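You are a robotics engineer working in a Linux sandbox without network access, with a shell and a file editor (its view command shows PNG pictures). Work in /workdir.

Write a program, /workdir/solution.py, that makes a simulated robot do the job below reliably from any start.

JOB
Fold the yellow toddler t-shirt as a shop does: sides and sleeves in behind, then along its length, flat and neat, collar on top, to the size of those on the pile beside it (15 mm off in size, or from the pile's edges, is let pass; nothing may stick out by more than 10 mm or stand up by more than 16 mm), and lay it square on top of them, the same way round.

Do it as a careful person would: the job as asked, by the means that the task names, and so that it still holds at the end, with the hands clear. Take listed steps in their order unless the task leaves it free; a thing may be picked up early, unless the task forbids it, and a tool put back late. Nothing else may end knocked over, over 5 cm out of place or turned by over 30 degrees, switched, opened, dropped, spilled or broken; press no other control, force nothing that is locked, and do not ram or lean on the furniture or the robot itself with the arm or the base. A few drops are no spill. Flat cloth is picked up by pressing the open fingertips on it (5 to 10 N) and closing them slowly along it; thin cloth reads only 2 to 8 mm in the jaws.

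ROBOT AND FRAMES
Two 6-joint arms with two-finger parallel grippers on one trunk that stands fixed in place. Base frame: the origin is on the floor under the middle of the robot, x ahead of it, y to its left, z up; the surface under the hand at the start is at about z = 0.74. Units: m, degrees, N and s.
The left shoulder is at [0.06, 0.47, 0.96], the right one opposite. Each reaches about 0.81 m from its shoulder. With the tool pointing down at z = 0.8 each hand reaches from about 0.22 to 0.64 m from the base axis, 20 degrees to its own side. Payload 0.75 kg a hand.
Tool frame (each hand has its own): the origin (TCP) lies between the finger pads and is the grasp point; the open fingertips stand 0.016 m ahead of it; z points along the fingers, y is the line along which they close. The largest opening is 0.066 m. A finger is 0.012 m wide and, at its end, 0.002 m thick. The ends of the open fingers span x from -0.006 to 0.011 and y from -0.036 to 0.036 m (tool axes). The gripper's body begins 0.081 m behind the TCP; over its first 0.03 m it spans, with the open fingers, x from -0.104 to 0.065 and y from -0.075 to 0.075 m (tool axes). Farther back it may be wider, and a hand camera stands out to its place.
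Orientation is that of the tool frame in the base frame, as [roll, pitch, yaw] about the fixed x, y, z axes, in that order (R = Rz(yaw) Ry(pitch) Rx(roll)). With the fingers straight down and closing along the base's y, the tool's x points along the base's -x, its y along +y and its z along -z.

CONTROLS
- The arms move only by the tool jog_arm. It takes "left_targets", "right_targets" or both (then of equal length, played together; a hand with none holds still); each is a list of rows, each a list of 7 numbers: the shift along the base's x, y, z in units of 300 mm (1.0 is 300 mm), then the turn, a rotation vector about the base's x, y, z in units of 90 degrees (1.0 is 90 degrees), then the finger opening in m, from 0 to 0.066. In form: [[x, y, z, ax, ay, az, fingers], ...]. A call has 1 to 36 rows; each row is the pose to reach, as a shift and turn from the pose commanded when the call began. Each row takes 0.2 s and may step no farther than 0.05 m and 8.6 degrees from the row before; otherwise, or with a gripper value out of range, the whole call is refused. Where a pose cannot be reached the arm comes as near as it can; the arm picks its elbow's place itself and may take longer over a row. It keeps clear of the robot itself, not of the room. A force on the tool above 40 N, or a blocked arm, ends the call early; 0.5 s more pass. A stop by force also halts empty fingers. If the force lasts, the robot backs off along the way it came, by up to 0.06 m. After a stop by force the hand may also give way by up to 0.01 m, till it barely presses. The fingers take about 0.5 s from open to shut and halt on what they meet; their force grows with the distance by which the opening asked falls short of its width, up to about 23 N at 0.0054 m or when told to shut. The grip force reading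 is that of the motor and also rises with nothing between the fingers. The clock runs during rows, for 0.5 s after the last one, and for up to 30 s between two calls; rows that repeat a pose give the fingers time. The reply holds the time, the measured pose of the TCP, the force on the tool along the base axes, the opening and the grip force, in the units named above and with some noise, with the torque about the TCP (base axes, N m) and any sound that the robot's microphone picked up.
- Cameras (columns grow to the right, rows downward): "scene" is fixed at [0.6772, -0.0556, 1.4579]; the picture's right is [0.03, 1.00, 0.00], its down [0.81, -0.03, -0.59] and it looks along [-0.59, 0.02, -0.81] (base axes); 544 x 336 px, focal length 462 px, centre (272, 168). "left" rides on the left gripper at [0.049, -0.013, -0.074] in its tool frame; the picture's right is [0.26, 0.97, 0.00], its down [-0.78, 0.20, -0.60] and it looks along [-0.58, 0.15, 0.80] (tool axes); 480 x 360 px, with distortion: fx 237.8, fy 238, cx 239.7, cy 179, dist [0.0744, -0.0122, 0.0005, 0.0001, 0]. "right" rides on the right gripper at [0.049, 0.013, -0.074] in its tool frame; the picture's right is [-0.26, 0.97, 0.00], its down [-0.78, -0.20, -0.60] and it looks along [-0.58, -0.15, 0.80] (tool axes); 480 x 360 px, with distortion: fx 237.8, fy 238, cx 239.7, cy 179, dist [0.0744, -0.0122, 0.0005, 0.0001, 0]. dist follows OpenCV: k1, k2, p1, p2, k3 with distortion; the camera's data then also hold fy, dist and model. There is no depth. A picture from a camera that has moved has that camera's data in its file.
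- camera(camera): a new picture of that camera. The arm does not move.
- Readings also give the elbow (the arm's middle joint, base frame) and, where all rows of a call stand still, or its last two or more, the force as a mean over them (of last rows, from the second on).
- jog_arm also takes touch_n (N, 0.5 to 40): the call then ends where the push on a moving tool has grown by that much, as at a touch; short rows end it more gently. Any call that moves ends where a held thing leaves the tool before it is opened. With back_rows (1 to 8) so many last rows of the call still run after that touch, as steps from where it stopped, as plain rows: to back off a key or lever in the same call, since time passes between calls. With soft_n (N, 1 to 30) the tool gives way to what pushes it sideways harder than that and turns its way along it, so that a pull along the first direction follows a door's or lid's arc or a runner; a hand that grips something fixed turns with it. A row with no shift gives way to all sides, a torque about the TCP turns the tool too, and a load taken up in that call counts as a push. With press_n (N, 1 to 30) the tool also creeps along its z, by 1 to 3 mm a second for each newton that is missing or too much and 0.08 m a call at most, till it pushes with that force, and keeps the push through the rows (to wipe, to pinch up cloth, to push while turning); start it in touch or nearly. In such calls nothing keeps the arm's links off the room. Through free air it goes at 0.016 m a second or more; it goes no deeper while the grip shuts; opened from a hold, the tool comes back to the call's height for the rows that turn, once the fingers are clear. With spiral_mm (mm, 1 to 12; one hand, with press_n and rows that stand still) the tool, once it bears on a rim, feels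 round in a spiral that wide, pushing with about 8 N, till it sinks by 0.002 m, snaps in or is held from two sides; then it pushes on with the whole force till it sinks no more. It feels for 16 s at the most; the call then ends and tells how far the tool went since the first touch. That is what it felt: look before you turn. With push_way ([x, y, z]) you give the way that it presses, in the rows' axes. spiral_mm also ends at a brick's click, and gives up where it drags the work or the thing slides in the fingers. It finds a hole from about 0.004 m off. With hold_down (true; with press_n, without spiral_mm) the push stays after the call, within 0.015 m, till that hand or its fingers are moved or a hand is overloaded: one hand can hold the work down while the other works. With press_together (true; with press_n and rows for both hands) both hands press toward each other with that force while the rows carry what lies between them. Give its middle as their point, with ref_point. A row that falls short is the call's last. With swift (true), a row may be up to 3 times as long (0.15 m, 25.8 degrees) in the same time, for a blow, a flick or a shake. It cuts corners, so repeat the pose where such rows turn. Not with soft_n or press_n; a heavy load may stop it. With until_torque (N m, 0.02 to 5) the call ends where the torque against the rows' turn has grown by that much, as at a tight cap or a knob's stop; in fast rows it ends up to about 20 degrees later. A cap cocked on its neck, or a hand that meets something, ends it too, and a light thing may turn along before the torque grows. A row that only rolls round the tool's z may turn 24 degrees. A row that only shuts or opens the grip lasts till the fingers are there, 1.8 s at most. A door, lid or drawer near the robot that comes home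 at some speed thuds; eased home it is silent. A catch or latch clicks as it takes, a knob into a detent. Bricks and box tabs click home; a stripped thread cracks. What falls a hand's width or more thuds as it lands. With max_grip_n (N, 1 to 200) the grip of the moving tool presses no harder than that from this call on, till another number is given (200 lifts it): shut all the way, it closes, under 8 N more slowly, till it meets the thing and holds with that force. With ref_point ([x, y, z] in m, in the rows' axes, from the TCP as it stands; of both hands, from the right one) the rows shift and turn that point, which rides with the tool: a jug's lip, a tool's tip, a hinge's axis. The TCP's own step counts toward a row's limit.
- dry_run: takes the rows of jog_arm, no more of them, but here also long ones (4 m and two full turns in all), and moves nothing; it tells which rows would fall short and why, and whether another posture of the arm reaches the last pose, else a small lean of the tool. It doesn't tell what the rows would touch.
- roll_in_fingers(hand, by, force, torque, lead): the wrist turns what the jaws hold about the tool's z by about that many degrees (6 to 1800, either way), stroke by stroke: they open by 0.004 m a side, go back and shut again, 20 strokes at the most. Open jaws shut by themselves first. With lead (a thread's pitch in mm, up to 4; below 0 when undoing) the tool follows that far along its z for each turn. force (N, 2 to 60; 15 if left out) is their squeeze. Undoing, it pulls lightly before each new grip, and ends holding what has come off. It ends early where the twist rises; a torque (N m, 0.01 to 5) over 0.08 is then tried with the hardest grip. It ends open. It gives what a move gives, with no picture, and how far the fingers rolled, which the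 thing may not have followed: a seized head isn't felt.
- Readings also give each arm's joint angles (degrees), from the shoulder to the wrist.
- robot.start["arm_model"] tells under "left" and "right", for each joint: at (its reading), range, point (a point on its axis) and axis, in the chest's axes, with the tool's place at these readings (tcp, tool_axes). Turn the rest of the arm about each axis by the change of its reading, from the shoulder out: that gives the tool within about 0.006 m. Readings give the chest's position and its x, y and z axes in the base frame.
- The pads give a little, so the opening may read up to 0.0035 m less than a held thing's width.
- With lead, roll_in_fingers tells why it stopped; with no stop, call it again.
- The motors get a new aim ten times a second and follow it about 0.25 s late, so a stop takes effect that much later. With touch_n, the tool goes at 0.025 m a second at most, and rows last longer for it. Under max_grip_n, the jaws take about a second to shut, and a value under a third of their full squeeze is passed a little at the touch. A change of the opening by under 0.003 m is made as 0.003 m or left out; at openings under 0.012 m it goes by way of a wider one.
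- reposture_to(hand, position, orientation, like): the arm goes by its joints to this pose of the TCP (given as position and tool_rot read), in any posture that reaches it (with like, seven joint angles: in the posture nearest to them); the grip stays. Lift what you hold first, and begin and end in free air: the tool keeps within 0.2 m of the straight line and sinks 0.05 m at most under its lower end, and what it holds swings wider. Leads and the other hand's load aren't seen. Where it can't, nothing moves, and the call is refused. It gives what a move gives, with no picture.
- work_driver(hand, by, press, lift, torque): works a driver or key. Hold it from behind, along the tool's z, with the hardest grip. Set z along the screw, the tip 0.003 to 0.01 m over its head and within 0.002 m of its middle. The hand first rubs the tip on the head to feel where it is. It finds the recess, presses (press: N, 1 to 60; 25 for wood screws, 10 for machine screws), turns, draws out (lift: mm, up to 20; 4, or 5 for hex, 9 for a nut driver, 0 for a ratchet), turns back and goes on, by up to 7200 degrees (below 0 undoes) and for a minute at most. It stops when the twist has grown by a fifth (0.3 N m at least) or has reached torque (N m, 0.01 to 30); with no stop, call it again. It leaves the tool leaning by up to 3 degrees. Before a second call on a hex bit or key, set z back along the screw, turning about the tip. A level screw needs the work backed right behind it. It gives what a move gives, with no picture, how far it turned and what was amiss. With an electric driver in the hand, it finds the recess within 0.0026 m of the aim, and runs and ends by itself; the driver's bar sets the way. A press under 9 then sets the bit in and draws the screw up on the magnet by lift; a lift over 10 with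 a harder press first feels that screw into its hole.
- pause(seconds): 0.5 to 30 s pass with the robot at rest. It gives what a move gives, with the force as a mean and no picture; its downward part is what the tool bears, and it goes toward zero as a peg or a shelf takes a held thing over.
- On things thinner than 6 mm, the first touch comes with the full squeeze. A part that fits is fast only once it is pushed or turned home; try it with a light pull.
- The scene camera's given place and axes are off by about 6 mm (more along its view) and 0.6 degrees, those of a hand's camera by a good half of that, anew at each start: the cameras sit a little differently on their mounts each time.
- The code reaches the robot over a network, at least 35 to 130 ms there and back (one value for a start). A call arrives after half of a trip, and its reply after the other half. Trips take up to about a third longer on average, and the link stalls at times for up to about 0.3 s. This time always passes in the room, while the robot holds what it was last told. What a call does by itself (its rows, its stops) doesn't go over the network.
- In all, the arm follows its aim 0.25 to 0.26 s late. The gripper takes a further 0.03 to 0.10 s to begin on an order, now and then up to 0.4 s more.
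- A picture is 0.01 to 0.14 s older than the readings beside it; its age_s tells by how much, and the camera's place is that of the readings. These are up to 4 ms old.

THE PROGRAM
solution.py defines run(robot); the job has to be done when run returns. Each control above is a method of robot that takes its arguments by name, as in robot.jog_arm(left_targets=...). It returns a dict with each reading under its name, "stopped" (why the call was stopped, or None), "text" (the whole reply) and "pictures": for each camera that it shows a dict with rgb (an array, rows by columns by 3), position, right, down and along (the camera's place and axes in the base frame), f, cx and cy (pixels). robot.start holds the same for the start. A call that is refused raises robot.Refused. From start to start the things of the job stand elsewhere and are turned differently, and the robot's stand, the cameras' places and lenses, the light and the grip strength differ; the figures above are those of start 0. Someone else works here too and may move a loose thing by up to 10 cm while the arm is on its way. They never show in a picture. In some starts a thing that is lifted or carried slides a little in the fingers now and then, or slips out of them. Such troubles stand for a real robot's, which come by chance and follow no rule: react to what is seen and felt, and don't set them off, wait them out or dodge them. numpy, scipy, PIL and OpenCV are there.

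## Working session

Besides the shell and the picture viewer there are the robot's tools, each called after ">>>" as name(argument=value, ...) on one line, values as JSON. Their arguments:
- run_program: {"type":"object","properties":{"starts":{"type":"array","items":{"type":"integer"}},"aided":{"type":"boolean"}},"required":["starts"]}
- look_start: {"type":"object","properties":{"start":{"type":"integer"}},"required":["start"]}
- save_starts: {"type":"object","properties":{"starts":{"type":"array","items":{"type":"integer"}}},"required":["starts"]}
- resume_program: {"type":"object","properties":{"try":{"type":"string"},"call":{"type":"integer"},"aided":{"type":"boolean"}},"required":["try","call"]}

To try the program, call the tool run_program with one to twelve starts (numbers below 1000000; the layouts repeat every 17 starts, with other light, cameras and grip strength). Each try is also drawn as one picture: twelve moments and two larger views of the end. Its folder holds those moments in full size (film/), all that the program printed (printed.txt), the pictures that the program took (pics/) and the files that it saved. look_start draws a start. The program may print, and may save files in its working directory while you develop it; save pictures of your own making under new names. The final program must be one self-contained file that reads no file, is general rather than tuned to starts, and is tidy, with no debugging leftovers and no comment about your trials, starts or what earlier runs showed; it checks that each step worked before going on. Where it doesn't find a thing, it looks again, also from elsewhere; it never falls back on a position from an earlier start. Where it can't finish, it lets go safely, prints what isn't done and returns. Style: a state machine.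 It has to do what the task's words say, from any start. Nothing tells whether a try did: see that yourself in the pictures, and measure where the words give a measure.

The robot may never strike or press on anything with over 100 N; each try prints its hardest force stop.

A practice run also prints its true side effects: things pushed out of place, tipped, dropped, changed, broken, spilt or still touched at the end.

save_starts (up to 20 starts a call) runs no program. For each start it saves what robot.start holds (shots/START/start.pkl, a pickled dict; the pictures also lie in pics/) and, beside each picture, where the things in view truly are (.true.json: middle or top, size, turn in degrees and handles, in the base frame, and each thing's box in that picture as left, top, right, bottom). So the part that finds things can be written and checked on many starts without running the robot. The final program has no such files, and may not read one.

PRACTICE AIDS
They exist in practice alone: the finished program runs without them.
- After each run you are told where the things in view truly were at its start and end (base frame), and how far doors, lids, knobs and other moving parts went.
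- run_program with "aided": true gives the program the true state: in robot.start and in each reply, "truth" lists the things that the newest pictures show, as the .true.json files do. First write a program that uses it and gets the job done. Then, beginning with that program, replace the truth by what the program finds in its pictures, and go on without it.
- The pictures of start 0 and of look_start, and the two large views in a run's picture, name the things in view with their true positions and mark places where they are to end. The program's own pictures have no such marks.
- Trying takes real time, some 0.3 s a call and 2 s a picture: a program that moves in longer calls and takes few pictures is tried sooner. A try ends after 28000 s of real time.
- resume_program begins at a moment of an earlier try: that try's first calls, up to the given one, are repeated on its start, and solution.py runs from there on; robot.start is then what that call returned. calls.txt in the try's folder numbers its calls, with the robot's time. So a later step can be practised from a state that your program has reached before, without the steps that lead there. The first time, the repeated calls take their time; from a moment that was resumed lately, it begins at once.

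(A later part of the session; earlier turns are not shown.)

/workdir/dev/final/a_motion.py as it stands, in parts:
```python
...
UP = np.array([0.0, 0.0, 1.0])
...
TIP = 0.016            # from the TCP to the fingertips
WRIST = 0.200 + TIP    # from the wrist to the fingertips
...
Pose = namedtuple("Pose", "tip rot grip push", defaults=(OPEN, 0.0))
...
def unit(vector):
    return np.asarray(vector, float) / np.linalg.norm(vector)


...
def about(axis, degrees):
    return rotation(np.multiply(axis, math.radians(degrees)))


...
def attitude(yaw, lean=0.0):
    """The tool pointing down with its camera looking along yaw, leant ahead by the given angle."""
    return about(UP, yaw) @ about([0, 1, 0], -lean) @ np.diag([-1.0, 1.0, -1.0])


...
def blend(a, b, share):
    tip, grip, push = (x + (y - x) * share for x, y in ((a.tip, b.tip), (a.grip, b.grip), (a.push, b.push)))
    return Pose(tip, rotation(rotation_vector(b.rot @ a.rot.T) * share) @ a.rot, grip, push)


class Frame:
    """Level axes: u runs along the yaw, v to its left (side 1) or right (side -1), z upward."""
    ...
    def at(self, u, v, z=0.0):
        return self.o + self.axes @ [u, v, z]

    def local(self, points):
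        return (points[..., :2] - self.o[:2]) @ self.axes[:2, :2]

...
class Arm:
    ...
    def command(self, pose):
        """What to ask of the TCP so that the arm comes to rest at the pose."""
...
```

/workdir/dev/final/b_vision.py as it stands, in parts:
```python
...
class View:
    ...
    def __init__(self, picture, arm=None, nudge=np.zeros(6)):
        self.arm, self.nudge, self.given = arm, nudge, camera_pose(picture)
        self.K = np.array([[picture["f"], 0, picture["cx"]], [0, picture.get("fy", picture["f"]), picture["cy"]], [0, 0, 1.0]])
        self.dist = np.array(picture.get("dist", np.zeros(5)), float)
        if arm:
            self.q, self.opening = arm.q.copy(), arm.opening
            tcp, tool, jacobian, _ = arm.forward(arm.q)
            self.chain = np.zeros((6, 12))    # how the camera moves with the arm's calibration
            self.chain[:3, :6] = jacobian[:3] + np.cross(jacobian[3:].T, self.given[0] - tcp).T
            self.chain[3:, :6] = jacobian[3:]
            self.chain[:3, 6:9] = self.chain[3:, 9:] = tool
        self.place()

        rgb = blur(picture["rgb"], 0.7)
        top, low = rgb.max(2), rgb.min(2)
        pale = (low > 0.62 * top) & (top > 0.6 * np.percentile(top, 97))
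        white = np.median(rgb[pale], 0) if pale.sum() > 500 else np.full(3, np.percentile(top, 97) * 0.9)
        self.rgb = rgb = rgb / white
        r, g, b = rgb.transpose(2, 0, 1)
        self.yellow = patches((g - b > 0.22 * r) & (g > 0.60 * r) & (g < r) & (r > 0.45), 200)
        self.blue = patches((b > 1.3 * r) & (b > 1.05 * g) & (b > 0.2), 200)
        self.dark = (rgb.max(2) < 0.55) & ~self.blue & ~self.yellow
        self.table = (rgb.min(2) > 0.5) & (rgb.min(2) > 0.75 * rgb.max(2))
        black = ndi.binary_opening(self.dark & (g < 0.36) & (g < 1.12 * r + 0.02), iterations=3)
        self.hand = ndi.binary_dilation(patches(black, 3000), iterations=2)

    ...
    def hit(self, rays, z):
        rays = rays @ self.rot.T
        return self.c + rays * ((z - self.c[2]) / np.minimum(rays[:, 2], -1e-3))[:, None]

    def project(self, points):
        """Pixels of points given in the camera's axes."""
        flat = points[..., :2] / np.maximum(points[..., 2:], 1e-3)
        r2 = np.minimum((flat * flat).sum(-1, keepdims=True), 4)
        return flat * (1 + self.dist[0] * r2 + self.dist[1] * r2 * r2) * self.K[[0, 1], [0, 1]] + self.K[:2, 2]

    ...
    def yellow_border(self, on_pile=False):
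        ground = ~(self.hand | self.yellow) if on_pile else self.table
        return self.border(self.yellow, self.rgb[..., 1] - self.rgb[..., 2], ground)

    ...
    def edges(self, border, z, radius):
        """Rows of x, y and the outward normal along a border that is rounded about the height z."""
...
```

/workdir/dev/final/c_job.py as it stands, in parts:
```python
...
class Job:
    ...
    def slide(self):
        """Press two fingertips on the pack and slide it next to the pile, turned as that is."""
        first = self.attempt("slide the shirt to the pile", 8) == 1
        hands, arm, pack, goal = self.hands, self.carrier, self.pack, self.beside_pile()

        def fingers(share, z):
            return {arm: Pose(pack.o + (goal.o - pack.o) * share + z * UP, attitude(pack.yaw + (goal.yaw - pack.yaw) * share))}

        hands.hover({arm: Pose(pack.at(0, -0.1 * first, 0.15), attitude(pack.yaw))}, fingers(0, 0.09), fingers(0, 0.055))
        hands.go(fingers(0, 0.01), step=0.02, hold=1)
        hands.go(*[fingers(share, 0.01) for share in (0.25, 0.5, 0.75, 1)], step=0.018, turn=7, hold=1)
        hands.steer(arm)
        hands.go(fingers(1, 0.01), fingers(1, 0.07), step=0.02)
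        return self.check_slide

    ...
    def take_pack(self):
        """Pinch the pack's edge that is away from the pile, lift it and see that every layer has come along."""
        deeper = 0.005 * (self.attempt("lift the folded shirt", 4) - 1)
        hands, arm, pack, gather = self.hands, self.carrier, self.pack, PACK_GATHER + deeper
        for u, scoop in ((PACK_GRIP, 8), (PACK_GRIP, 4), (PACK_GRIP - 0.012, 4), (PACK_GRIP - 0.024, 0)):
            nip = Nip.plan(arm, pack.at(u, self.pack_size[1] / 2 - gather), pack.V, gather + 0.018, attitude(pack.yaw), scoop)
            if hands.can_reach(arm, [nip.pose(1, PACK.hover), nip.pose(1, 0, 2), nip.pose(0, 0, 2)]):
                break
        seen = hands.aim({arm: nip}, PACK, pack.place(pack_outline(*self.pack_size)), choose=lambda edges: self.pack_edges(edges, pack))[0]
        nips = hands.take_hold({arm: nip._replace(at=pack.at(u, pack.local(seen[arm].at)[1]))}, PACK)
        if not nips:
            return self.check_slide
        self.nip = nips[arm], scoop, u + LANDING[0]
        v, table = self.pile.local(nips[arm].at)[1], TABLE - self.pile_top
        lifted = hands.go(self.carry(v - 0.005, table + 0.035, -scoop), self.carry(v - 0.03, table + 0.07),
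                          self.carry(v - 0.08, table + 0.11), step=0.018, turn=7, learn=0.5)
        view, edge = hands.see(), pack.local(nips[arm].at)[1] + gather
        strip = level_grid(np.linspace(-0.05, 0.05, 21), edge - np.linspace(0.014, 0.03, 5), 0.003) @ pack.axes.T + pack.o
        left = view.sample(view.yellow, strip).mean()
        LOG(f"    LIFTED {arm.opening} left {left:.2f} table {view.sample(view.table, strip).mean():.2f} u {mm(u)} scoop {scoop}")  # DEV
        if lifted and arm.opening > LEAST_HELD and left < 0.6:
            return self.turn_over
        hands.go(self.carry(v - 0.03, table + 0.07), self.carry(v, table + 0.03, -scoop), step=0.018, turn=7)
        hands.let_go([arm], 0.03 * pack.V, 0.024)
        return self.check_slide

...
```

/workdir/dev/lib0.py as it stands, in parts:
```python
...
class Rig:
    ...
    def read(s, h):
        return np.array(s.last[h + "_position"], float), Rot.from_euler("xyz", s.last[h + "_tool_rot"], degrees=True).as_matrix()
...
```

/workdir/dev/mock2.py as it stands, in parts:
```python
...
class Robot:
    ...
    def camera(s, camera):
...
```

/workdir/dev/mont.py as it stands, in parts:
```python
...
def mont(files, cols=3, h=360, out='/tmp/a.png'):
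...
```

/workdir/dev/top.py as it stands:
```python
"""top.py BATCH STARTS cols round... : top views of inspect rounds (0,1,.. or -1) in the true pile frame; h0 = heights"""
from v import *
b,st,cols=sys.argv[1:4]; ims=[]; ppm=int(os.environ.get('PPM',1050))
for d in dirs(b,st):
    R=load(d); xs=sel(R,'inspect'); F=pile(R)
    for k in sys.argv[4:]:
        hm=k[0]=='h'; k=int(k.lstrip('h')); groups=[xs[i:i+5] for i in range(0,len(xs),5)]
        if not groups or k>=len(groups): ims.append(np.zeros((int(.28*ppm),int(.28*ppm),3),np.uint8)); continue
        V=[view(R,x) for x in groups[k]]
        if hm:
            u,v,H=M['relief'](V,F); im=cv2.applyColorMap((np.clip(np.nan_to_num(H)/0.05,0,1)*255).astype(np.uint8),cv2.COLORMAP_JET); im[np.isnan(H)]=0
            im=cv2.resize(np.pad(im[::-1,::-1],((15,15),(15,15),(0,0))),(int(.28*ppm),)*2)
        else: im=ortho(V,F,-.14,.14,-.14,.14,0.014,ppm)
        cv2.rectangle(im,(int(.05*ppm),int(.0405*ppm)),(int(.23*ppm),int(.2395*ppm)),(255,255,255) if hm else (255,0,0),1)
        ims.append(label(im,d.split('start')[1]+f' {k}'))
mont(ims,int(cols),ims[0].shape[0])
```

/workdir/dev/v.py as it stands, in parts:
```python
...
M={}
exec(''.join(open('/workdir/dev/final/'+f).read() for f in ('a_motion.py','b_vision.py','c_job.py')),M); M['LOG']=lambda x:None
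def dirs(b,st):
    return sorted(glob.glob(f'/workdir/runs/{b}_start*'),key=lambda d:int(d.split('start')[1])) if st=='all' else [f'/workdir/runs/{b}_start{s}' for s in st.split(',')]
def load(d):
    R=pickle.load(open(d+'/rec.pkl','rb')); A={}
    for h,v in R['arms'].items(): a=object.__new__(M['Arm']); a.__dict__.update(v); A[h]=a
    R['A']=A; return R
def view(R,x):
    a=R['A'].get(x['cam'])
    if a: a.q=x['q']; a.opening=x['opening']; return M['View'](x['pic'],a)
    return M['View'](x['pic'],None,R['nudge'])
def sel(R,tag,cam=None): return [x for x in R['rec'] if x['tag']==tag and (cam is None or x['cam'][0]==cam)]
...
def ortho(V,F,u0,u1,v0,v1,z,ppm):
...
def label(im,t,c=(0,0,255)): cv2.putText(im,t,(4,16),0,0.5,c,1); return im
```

```bash
cd /workdir; grep -n '"A"\|"C"\|"D"' dev/exp5.py dev/exp6.py | cut -c1-420; python3 - <<'E'
import pickle,numpy as np
s=pickle.load(open('/workdir/shots/0/start.pkl','rb'))
for h in ('left','right'): print(np.array(s['arm_model'][h]['range']).tolist())
E
for d in runs/016_start* runs/015_start*; do echo "$d $(head -1 $d/log.txt | cut -c1-100)"; grep -m1 -E "RESULT (held|laid|landed|placed|down)" $d/log.txt | cut -c1-200; done | head -50; grep -oh "RESULT [a-z]*" runs/016_start1245/log.txt
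```

```text
dev/exp5.py:214:        way = {"A": [[(v0 - 0.08, 0.095, fl), (0.09, 0.10, fl)], [(0.03, 0.10, fl / 2)], [(end + 0.035, 0.08, bl / 2)]],
dev/exp5.py:216:               "C": [[(v0 - 0.08, 0.11, fl), (0.10, 0.14, fl)], [(0.035, 0.165, fl / 2)], [(-0.015, 0.14, bl / 3), (end + 0.015, 0.09, 0.7 * bl)]]}[c["way"]] + [[(end, c["ez"], bl)]]
dev/exp6.py:229:        way = {"C": [[(v0 - 0.08, 0.11, 0), (0.10, 0.14, 0), (0.035, 0.165, 0)], [(-0.02, 0.15, bl / 3), (end + 0.022, 0.11, 0.7 * bl), (end + 0.008, 0.07, bl)]],
dev/exp6.py:230:               "D": [[(v0 - 0.08, 0.11, 0), (0.10, 0.15, 0), (0.06, 0.195, 0)], [(0, 0.18, bl / 3), (end + 0.027, 0.125, 0.7 * bl), (end + 0.008, 0.07, bl)]]}[c["way"]]
[[-175.0, 175.0], [-104.0, 70.0], [0.0, 0.0], [2.0, 178.0], [-175.0, 175.0], [-105.0, 126.0], [-175.0, 175.0]]
[[-175.0, 175.0], [-104.0, 70.0], [0.0, 0.0], [2.0, 178.0], [-175.0, 175.0], [-105.0, 126.0], [-175.0, 175.0]]
runs/016_start1226 {'pre': 0.0, 'pu': -0.012, 'inner': 0.026, 'way': 'C', 'bl': -35, 'es': 8, 'crease': 1, 'pf': 0.012}
    RESULT held top 57 c [-4, 4, 16] box [[-73, 93, 9], [-93, -68, 49], [64, -85, 29], [89, 95, 2]] neck [91, 9, 16] own [[99, 33, 13], [71, -54, 8], [21, 35, 13], [17, -21, 6]] blue [0.399, -0.503, 0
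runs/016_start1245 {'pre': 0.012, 'pu': -0.012, 'inner': 0.03, 'way': 'C', 'bl': -50, 'es': 8, 'crease': 0, 'pf': 0.022
    RESULT held top 67 c [-11, 9, 16] box [[66, 114, 5], [-98, 89, 1], [-78, -75, 52], [77, -81, 15]] neck [82, 18, 8] own [[79, 67, 9], [78, -29, 14], [7, 28, 10], [17, -2, 5]] blue [0.375, -0.401, 0
runs/016_start1263 {'pre': 0.022, 'pu': -0.012, 'inner': 0.034, 'way': 'C', 'bl': -35, 'es': 11, 'crease': 1, 'pf': 0.0
    RESULT held top 0 c [-10, 181, -29] box [[-90, 269, -29], [-92, 91, -32], [83, 92, -31], [67, 284, -37]] neck [89, 188, -38] own [[82, 147, -33], [79, 202, -36], [15, 170, -29], [10, 213, -18]] bl
runs/016_start1285 {'pre': 0.0, 'pu': 0.02, 'inner': 0.026, 'way': 'D', 'bl': -50, 'es': 11, 'crease': 0, 'pf': 0.022}
    RESULT held top -4 c [-14, 171, -29] box [[-94, 261, -28], [-95, 83, -20], [77, 84, -37], [69, 264, -33]] neck [87, 170, -38] own [[79, 135, -34], [71, 190, -36], [10, 149, -31], [8, 202, -22]] bl
runs/016_start1308 {'pre': 0.012, 'pu': 0.02, 'inner': 0.03, 'way': 'D', 'bl': -35, 'es': 8, 'crease': 1, 'pf': 0.022}
    RESULT held top 69 c [-3, 16, 15] box [[-82, 107, 10], [-68, -64, 48], [80, -79, 15], [94, 106, 4]] neck [88, 8, 9] own [[97, 85, 5], [77, -23, 10], [28, 20, 11], [26, 1, 6]] blue [0.413, -0.443, 
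runs/016_start1315 {'pre': 0.022, 'pu': 0.02, 'inner': 0.036, 'way': 'C', 'bl': -50, 'es': 8, 'crease': 0, 'pf': 0.012}
    RESULT held top 41 c [-9, 49, 15] box [[-94, 119, 1], [-25, -65, 17], [71, -64, 18], [67, 130, 12]] neck [81, 27, 2] own [[76, 115, 14], [70, 44, 3], [16, -2, 2], [6, 55, 2]] blue [0.516, -0.366, 
runs/016_start1338 {'pre': 0.0, 'pu': -0.012, 'inner': 0.026, 'way': 'D', 'bl': -50, 'es': 8, 'crease': 0, 'pf': 0.022}
    RESULT held top 46 c [-14, 13, 15] box [[-87, 100, 22], [-93, -77, 32], [65, -79, 22], [82, 105, -2]] neck [75, 17, 4] own [[83, 84, 2], [49, -33, 2], [13, 35, 10], [23, 3, 12]] blue [0.379, -0.39
runs/016_start1346 {'pre': 0.012, 'pu': -0.012, 'inner': 0.03, 'way': 'D', 'bl': -35, 'es': 11, 'crease': 1, 'pf': 0.01
    RESULT held top -6 c [-6, 181, -29] box [[75, 281, -36], [-88, 268, -24], [-90, 93, -30], [87, 98, -37]] neck [94, 186, -38] own [[81, 152, -34], [79, 202, -37], [20, 164, -29], [17, 214, -22]] bl
runs/016_start1374 {'pre': 0.022, 'pu': -0.012, 'inner': 0.034, 'way': 'D', 'bl': -50, 'es': 8, 'crease': 0, 'pf': 0.02
    RESULT held top 69 c [-13, 8, 15] box [[85, 112, -13], [-91, 92, 11], [-73, -76, 57], [82, -89, 6]] neck [76, 12, 8] own [[89, 98, 5], [78, -79, 1], [-5, 13, 9], [13, -13, 6]] blue [0.518, -0.357,
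runs/016_start1385 {'pre': 0.0, 'pu': 0.02, 'inner': 0.026, 'way': 'C', 'bl': -35, 'es': 8, 'crease': 1, 'pf': 0.012}
    RESULT held top 46 c [0, 47, 14] box [[-78, 113, 24], [-7, -78, 32], [62, -87, 37], [80, 129, -26]] neck [82, 6, 2] own [[88, 100, 9], [79, 71, -2], [24, -7, 2], [17, 72, 2]] blue [0.298, -0.39, 0
runs/016_start1405 {'pre': 0.012, 'pu': 0.02, 'inner': 0.03, 'way': 'C', 'bl': -50, 'es': 11, 'crease': 0, 'pf': 0.012}
    RESULT held top 77 c [-4, 3, 20] box [[-86, 78, 18], [-54, -72, 58], [88, -94, 10], [83, 97, 16]] neck [89, 10, 9] own [[93, 51, 6], [72, -89, 4], [18, 26, 12], [16, -26, 5]] blue [0.48, -0.498, 0
runs/016_start1426 {'pre': 0.012, 'pu': 0.005, 'inner': 0.028, 'way': 'C', 'bl': -50, 'es': 8, 'crease': 1, 'pf': 0.022
    RESULT held top 72 c [-8, 2, 16] box [[67, 99, -5], [-95, 83, 3], [-73, -69, 62], [74, -99, 13]] neck [87, 10, 8] own [[83, 47, 10], [80, -44, 8], [25, 15, 12], [28, 0, 5]] blue [0.518, -0.366, 0.
runs/015_start1020 {'way': 'A', 'bl': -30, 'fl': 0, 'inner': 0.03, 'gap': 0.01, 'crease': 0, 'stroke': 0.0, 'pz': 0.008
    RESULT held top 38 c [11, 70, 0] box [[86, 176, -6], [-83, 98, -19], [-18, -66, 25], [95, 13, 8]] neck [86, 176, -6] own [[100, 110, -29], [31, 13, 26], [11, 132, -24], [29, 124, -25]] blue [0.437
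runs/015_start1040 {'way': 'A', 'bl': -55, 'fl': 25, 'inner': 0.036, 'gap': 0.025, 'crease': 1, 'stroke': 0.022, 'pz': 
    RESULT held top 68 c [4, 11, 12] box [[93, 97, -7], [-78, 99, -1], [-50, -76, 42], [89, -97, 12]] neck [99, 20, 8] own [[98, 72, -16], [89, -69, 8], [17, 44, 9], [20, -26, 6]] blue [0.504, -0.397,
runs/015_start1061 {'way': 'A', 'bl': 0, 'fl': 25, 'inner': 0.03, 'gap': 0.01, 'crease': 0, 'stroke': 0.026, 'pz': 0.00
    RESULT held top 62 c [4, 10, 15] box [[79, 108, 9], [-89, 72, 9], [-28, -66, 34], [104, -64, 18]] neck [94, 32, 8] own [[95, 72, 5], [100, -28, 8], [15, 48, 20], [27, -34, 5]] blue [0.337, -0.364,
runs/015_start1085 {'way': 'A', 'bl': -45, 'fl': 0, 'inner': 0.036, 'gap': 0.01, 'crease': 1, 'stroke': 0.0, 'pz': 0.00
    RESULT held top 65 c [-5, 20, 12] box [[94, 98, -9], [-101, 87, -2], [-58, -63, 46], [81, -64, 7]] neck [87, 49, 7] own [[89, 76, 1], [81, -3, 13], [1, 40, 11], [26, -2, 5]] blue [0.518, -0.368, 0
runs/015_start1097 {'way': 'B', 'bl': -30, 'fl': 25, 'inner': 0.03, 'gap': 0.025, 'crease': 1, 'stroke': 0.022, 'pz': 0
    RESULT held top 57 c [-6, 17, 12] box [[76, 115, 0], [-98, 88, 7], [-63, -74, 47], [83, -60, 7]] neck [89, 38, 4] own [[87, 90, -3], [74, -6, 10], [9, 50, 10], [20, -20, 10]] blue [0.482, -0.406, 
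runs/015_start1113 {'way': 'B', 'bl': -55, 'fl': 0, 'inner': 0.03, 'gap': 0.01, 'crease': 0, 'stroke': 0.0, 'pz': 0.004
    RESULT held top 57 c [-1, 17, 14] box [[-85, 102, 8], [-69, -65, 53], [73, -68, 4], [90, 108, -8]] neck [93, 30, 8] own [[89, 95, -4], [79, -27, 15], [22, 51, 12], [25, -16, 6]] blue [0.298, -0.39
runs/015_start1137 {'way': 'B', 'bl': 0, 'fl': 0, 'inner': 0.036, 'gap': 0.025, 'crease': 1, 'stroke': 0.026, 'pz': 0.0
    RESULT held top 64 c [2, 10, 15] box [[81, 110, 8], [-85, 85, 8], [-55, -65, 52], [92, -60, 40]] neck [96, 29, 7] own [[104, 55, 12], [92, -44, 17], [17, 42, 13], [22, -30, 5]] blue [0.518, -0.368
runs/015_start1145 {'way': 'B', 'bl': -45, 'fl': 25, 'inner': 0.036, 'gap': 0.01, 'crease': 0, 'stroke': 0.0, 'pz': 0.0
    RESULT held top 70 c [-12, 20, 13] box [[-111, 76, -5], [-57, -70, 47], [78, -50, 6], [63, 121, -15]] neck [80, 53, 3] own [[72, 83, 4], [68, -2, 11], [-3, 54, 11], [16, -5, 8]] blue [0.512, -0.37
runs/015_start1167 {'way': 'C', 'bl': -30, 'fl': 0, 'inner': 0.036, 'gap': 0.01, 'crease': 0, 'stroke': 0.022, 'pz': 0.
    RESULT held top 61 c [-6, 11, 15] box [[-97, 86, 15], [-58, -75, 44], [84, -86, 17], [85, 110, -4]] neck [90, 32, 8] own [[92, 80, 7], [84, -46, 13], [4, 39, 10], [12, -25, 6]] blue [0.48, -0.498,
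runs/015_start1186 {'way': 'C', 'bl': -55, 'fl': 25, 'inner': 0.03, 'gap': 0.01, 'crease': 1, 'stroke': 0.0, 'pz': 0.00
    RESULT held top 56 c [-3, 23, 13] box [[104, 109, -7], [-78, 110, -2], [-68, -64, 21], [69, -70, 12]] neck [87, 32, 7] own [[106, 100, -2], [79, -41, 2], [11, 55, 12], [16, -2, 5]] blue [0.473, -0
runs/015_start1191 {'way': 'C', 'bl': -45, 'fl': 0, 'inner': 0.03, 'gap': 0.025, 'crease': 0, 'stroke': 0.026, 'pz': 0.
    RESULT held top 64 c [3, 7, 16] box [[106, 92, -3], [-71, 91, 8], [-64, -79, 49], [74, -76, 43]] neck [95, 14, 14] own [[106, 75, 4], [82, -46, 4], [23, 40, 10], [25, -21, 7]] blue [0.45, -0.418, 
runs/015_start1219 {'way': 'C', 'bl': -30, 'fl': 25, 'inner': 0.026, 'gap': 0.025, 'crease': 1, 'stroke': 0.0, 'pz': 0.
    RESULT held top 58 c [-13, 1, 13] box [[-98, 87, 9], [-85, -85, 47], [79, -94, 18], [79, 102, -6]] neck [84, 9, 8] own [[82, 83, 4], [74, -53, 15], [5, 33, 9], [6, -28, 6]] blue [0.373, -0.407, 0.
RESULT pack
RESULT slid
RESULT slid
RESULT held
RESULT landed
RESULT laid
RESULT patted
RESULT nudged
RESULT end
```

```bash
cd /workdir/dev; PPM=750 python3 top.py 017 1428,1446,1464,1502,1520,1556,1593,1612,1630 9 h0 h1 h-1; grep -h "^    TRUE\|PATS" ../runs/017_start{1428,1464,1520,1593,1630}/log.txt | cut -c1-60 | tr '\n' ' ' | sed 's/box[^T^P]*//g; s/  */ /g'; grep -h "pinch\b.*\|o=" ../runs/016_start{1315,1385}/log.txt | grep -o "o=0.00[0-9]*" | tr '\n' ' '
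```

```text
 TRUE top 68 c [-10, 17, 17] TRUE top 55 c [-10, 15, 15] PATS [[-73, 76], [-73, 34], [-73, -14], [-73, -56], [69, TRUE top 30 c [-13, 15, 12] PATS [[25, -65], [37, -32]] TRUE top 30 c [-12, 13, 11] PATS [[32, -65], [-79, -65], [-48, 84]] TRUE top 28 c [-13, 12, 11] PATS [[-83, 20], [-67, -61], [-57, -27]] TRUE top 28 c [-14, 11, 11] TRUE top 73 c [-10, 7, 17] TRUE top 56 c [-11, 5, 15] PATS [[-78, 67], [-72, 25], [-66, -23], [-61, -65], [69, TRUE top 30 c [-12, 5, 12] PATS [[-55, -67], [-63, 53]] TRUE top 29 c [-13, 4, 11] PATS [[-52, -61]] TRUE top 29 c [-13, 2, 11] PATS [[-53, -64], [59, -71]] TRUE top 29 c [-12, -3, 11] TRUE top 76 c [-17, -1, 16] TRUE top 58 c [-18, -3, 14] PATS [[-87, 62], [-79, 20], [-69, -28], [-61, -70], [69, TRUE top 30 c [-19, 6, 11] PATS [[-57, -67], [-27, -49]] TRUE top 30 c [-19, 4, 11] PATS [[-60, -69]] TRUE top 29 c [-19, 3, 11] PATS [[-57, -69], [-65, 32]] TRUE top 28 c [-19, 2, 11] TRUE top 70 c [-10, 11, 16] TRUE top 50 c [-11, 8, 13] PATS [[-74, 74], [-73, 32], [-71, -16], [-69, -58], [69, TRUE top 28 c [-13, 6, 11] PATS [[21, -67]] TRUE top 28 c [-13, 5, 11] PATS [[53, -65], [-73, -33], [-37, -33]] TRUE top 28 c [-13, 3, 11] PATS [[-77, 13]] TRUE top 28 c [-13, 3, 10] TRUE top 75 c [-17, 3, 17] TRUE top 56 c [-17, 0, 15] PATS [[-89, 69], [-78, 27], [-66, -21], [-56, -63], [69, TRUE top 34 c [-21, -1, 12] PATS [[43, -68]] TRUE top 34 c [-21, -1, 12] PATS [[15, -67]] TRUE top 33 c [-21, -1, 12] PATS [[21, -65], [57, -67]] TRUE top 33 c [-21, -2, 12] o=0.0022 o=0.0022 o=0.0022 o=0.0024 o=0.0022 o=0.0024 o=0.0024 o=0.0024 o=0.0024 o=0.0024 o=0.0034 o=0.0044 o=0.0032 o=0.0042 o=0.0032 o=0.0042 o=0.0024 o=0.0024 o=0.0024 o=0.0024 o=0.0035 o=0.0021 o=0.0021 o=0.003 o=0.003 o=0.0035 o=0.0035 o=0.0035 o=0.0023 o=0.0023 o=0.0037 o=0.0032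 o=0.0035 o=0.0032 o=0.0035 o=0.0032 o=0.0037 o=0.0032 o=0.0032 o=0.0032 o=0.003 o=0.0032 
```

View /tmp/a.png

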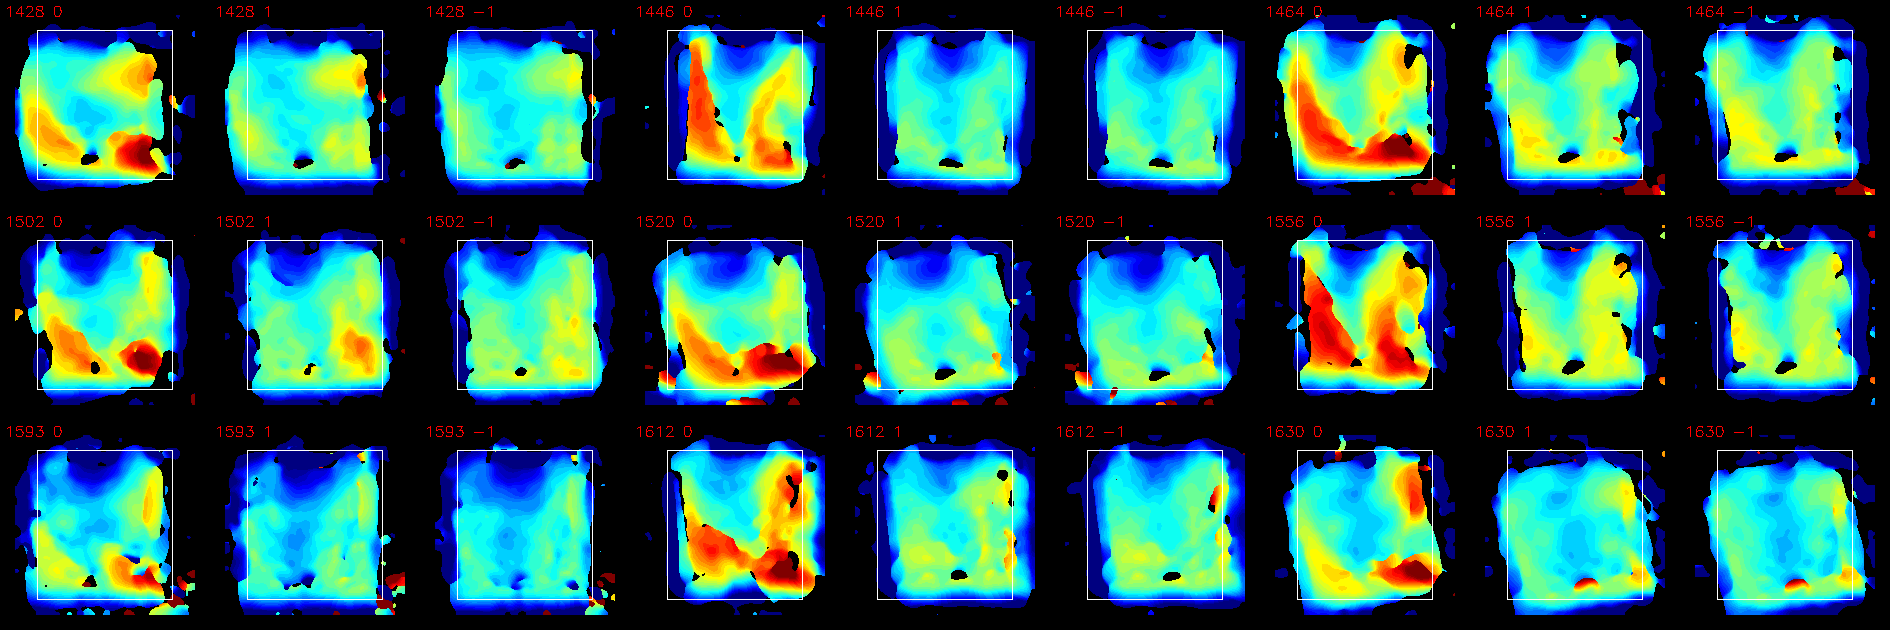

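```bash
cd /workdir/dev/final; python3 - <<'E'
s=open('b_vision.py').read()
s=s.replace("(g - b > 0.22 * r) & (g > 0.60 * r) & (g < r) & (r > 0.45)","(g - b > 0.22 * r) & (1.65 * g - b > 0.78 * r) & (g < r) & (r > 0.45)")
open('b_vision.py','w').write(s)
E
cd ..; cat > /tmp/m.py <<'E'
import sys; sys.path.insert(0,'/workdir/dev')
from v import *
mm=lambda x: np.round(1000*np.nan_to_num(np.asarray(x,float))).astype(int).tolist()
ims=[]
for d in dirs('017','all'):
    R=load(d)
    if not sel(R,'inspect'): continue
    B=sel(R,'check_slide')[-1]['truth']['blue']; F=M['Frame'](B['centre'],B['yaw']+90,1,0.78)
    V=view(R,sel(R,'turn_over')[-1]); out=[]
    for Vs,z,r in (([V],0.014,0.010),([view(R,x) for x in sel(R,'inspect')[:5]],0.012,0.009)):
        E=np.concatenate([v.edges(v.yellow_border(True),0.78+z,r) for v in Vs]) if len(Vs)>1 else None
        if E is None:
            b=V.yellow_border(True); P,A=V.hit(b[0],0.78+z),V.hit(b[1],0.78+z); n=(A-P)[:,1::-1]*[-1,1]; n/=np.linalg.norm(n,axis=1)[:,None]
            sl=((P-V.c)[:,:2]*n).sum(1)/(V.c[2]-0.78-z); E=np.c_[P[:,:2]-n*r*(np.hypot(1,sl)-1)[:,None],n]
        u,v=F.local(E).T; o=E[:,2:]@F.V[:2]
        out.append(mm([np.median(v[m]) if m.sum()>2 else np.nan for m in [(o>0.7)&(v>0.03)&(v<0.16)&(abs(u-c)<0.025) for c in (-0.05,0,0.05)]]))
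    print(d[-4:],out,'cam',mm((V.c-F.o)@F.axes))
    ims.append(label(ortho([V],F,-.14,.14,-.14,.14,0.02,1050),d[-4:]))
mont(ims,6,294)
E
python3 /tmp/m.py
```

```text
1428 [[0, 131, 113], [104, 113, 119]] cam [-59, -110, 100]
1446 [[0, 112, 110], [72, 69, 66]] cam [-55, -110, 107]
1464 [[0, 149, 141], [91, 98, 103]] cam [-55, -112, 108]
1482 [[35, 34, 105], [105, 117, 123]] cam [-57, -124, 102]
1502 [[0, 0, 0], [82, 92, 99]] cam [-94, -37, 74]
1520 [[0, 110, 98], [79, 89, 97]] cam [-57, -115, 106]
1538 [[0, 114, 114], [77, 83, 88]] cam [-57, -93, 113]
1556 [[0, 152, 150], [82, 87, 88]] cam [-52, -100, 97]
1593 [[43, 117, 108], [97, 101, 105]] cam [-61, -110, 103]
1612 [[0, 107, 93], [66, 73, 78]] cam [-74, -107, 97]
1630 [[0, 102, 97], [85, 94, 97]] cam [-57, -100, 113]
```

View /tmp/a.png

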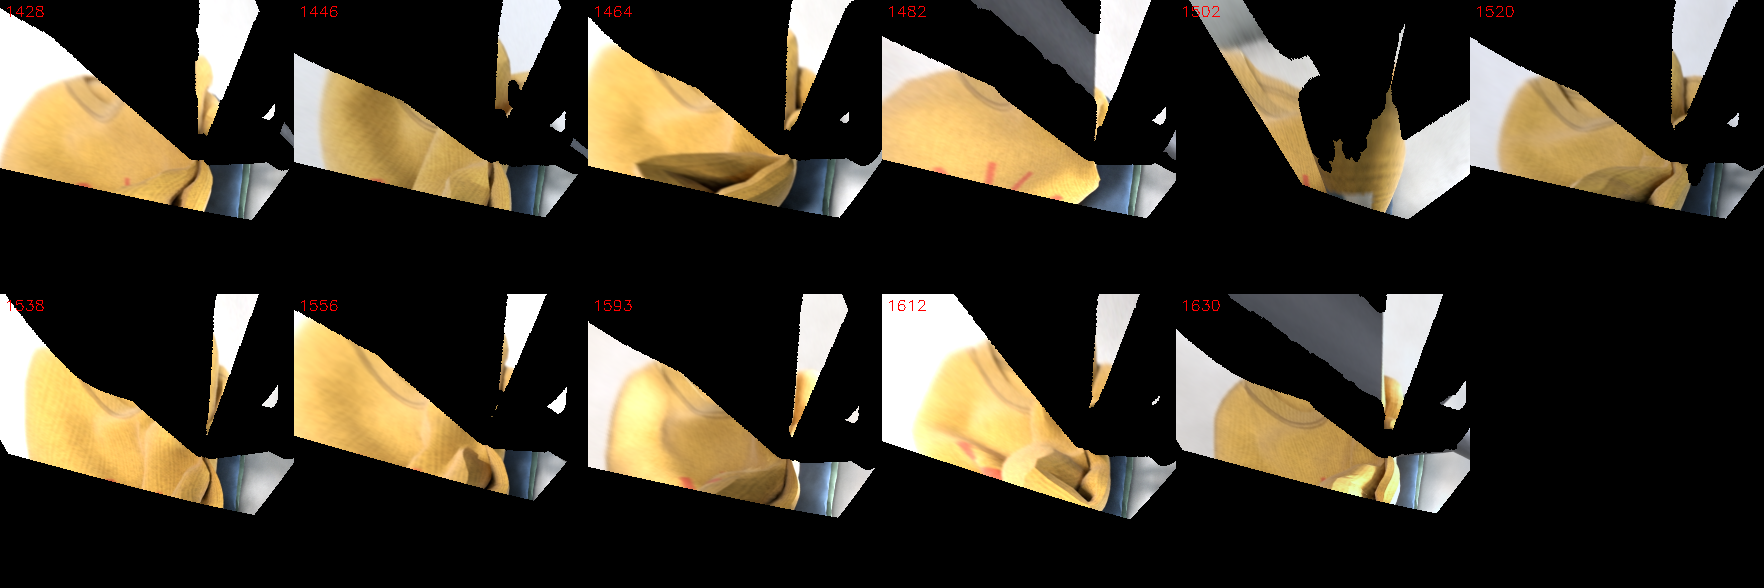

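```bash
cd /workdir/dev; cat > /tmp/m.py <<'E'
import sys,math; sys.path.insert(0,'/workdir/dev')
from v import *
globals().update({k:M[k] for k in ('attitude','about','UP','Pose','unit','WRIST','TIP','Frame','blend')})
st=pickle.load(open('/workdir/shots/0/start.pkl','rb')); V=M['View'](st['pictures']['left'])
for roll in (150,-150,90,-90):
  for L,up in ((70,18),(80,18),(60,25),(70,25)):
    out=[]
    for p in ((.438,-.461,-4),(.48,-.498,-28),(.298,-.39,-28),(.518,-.357,-1)):
        a=M['Arm']('left',st); F=Frame(p[:2],p[2],1,0.78); d=(F.o-a.shoulder)[:2]; yaw=math.degrees(math.atan2(d[1],d[0]))
        rot=attitude(yaw,L)@about(UP,roll); w=a.shoulder+0.575*about(UP,yaw)@[math.cos(math.radians(up)),0,math.sin(math.radians(up))]
        goal=Pose(w+WRIST*rot[:,2],rot); s=Pose(np.array([.4,.25,.92]),attitude(0)); a.command(s); miss=0; qs=[]
        for k in np.linspace(0,1,30): a.command(blend(s,goal,k)); miss=max(miss,a.miss); qs.append(np.degrees(a.q_goal))
        c=goal.tip-TIP*rot[:,2]+rot@a.camera[0]; R=rot@a.camera[1]; t=F.at(0,.06)
        px=V.project((np.array([F.at(u,v) for u,v in((-.1,.09),(.1,.09),(0,-.05))])-c)@R)
        out.append(f"el {math.degrees(math.asin(unit(c-t)[2])):.0f} d {np.linalg.norm(c-t):.2f} miss {miss:.3f} px {px.round().astype(int).tolist()}")
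    print(roll,L,up,qs[-1].round(),'minq5',np.min(np.array(qs)[:,4]).round(),goal.tip.round(2)); print('    '+'\n    '.join(out[1::2]))
E
python3 /tmp/m.py
```

```text
150 70 18 [ 61.  43.  48.   0.  19. 175.] minq5 18.0 [ 0.42 -0.19  1.06]
    el 46 d 0.49 miss 0.121 px [[146, 147], [125, 44], [202, 109]]
    el 58 d 0.41 miss 0.121 px [[142, 216], [64, 92], [179, 134]]
150 80 18 [ 59.  39.  55.  37.   9. 169.] minq5 9.0 [ 0.43 -0.19  1.1 ]
    el 48 d 0.50 miss 0.119 px [[111, 191], [89, 93], [170, 148]]
    el 60 d 0.43 miss 0.119 px [[105, 264], [20, 143], [146, 174]]
150 60 25 [ 61.  36.  48.   0.  36. 175.] minq5 34.0 [ 0.4  -0.15  1.1 ]
    el 47 d 0.54 miss 0.122 px [[172, 111], [156, 9], [225, 76]]
    el 58 d 0.46 miss 0.122 px [[167, 170], [105, 57], [202, 100]]
150 70 25 [ 61.  36.  48.   0.  26. 175.] minq5 25.0 [ 0.41 -0.16  1.13]
    el 49 d 0.55 miss 0.122 px [[139, 153], [121, 61], [191, 117]]
    el 60 d 0.48 miss 0.122 px [[134, 212], [67, 107], [169, 140]]
-150 70 18 [ 61.  43.  48.   0.  19. 150.] minq5 19.0 [ 0.42 -0.19  1.06]
    el 47 d 0.50 miss 0.000 px [[265, 177], [200, 132], [275, 109]]
    el 59 d 0.42 miss 0.000 px [[308, 226], [201, 193], [277, 145]]
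-150 80 18 [ 61.  43.  48.   0.   9. 150.] minq5 9.0 [ 0.43 -0.19  1.1 ]
    el 48 d 0.52 miss 0.000 px [[276, 224], [214, 178], [285, 159]]
    el 60 d 0.44 miss 0.000 px [[320, 278], [212, 238], [287, 193]]
-150 60 25 [ 61.  36.  48.   0.  36. 150.] minq5 36.0 [ 0.4  -0.15  1.1 ]
    el 47 d 0.55 miss 0.000 px [[257, 136], [194, 92], [266, 68]]
    el 59 d 0.47 miss 0.000 px [[294, 178], [199, 152], [268, 105]]
-150 70 25 [ 61.  36.  48.   0.  26. 150.] minq5 26.0 [ 0.41 -0.16  1.13]
    el 49 d 0.56 miss 0.000 px [[268, 184], [210, 142], [277, 123]]
    el 60 d 0.49 miss 0.000 px [[305, 226], [212, 197], [278, 155]]
90 70 18 [ 61.  43.  48.  -0.  19. -90.] minq5 17.0 [ 0.42 -0.19  1.06]
    el 40 d 0.47 miss 0.000 px [[53, -21], [147, -127], [150, 32]]
    el 53 d 0.38 miss 0.000 px [[-53, 30], [14, -232], [106, 19]]
90 80 18 [ 61.  43.  48.  -0.   9. -90.] minq5 8.0 [ 0.43 -0.19  1.1 ]
    el 43 d 0.48 miss 0.000 px [[-82, -60], [35, -184], [71, 11]]
    el 55 d 0.40 miss 0.000 px [[-235, 9], [-183, -335], [6, -6]]
90 60 25 [ 61.  36.  48.  -0.  36. -90.] minq5 33.0 [ 0.4  -0.15  1.1 ]
    el 42 d 0.53 miss 0.000 px [[125, -6], [206, -89], [195, 39]]
    el 52 d 0.44 miss 0.000 px [[50, 30], [115, -156], [160, 27]]
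90 70 25 [ 61.  36.  48.  -0.  26. -90.] minq5 24.0 [ 0.41 -0.16  1.13]
    el 44 d 0.53 miss 0.000 px [[27, -36], [118, -131], [128, 20]]
    el 55 d 0.45 miss 0.000 px [[-74, 6], [-16, -223], [81, 5]]
-90 70 18 [61. 43. 48.  0. 19. 90.] minq5 19.0 [ 0.42 -0.19  1.06]
    el 42 d 0.49 miss 0.000 px [[380, 96], [292, 125], [327, 33]]
    el 54 d 0.40 miss 0.000 px [[495, 84], [337, 168], [361, 57]]
-90 80 18 [61. 43. 48.  0.  9. 90.] minq5 9.0 [ 0.43 -0.19  1.1 ]
    el 44 d 0.50 miss 0.000 px [[452, 120], [341, 143], [392, 53]]
    el 56 d 0.42 miss 0.000 px [[611, 118], [392, 193], [430, 78]]
-90 60 25 [61. 36. 48.  0. 36. 90.] minq5 36.0 [ 0.4  -0.15  1.1 ]
    el 43 d 0.54 miss 0.000 px [[334, 74], [261, 106], [285, 19]]
    el 54 d 0.46 miss 0.000 px [[415, 59], [304, 140], [316, 40]]
-90 70 25 [61. 36. 48.  0. 26. 90.] minq5 26.0 [ 0.41 -0.16  1.13]
    el 45 d 0.55 miss 0.000 px [[397, 94], [309, 122], [345, 38]]
    el 56 d 0.47 miss 0.000 px [[500, 84], [355, 160], [378, 60]]
```

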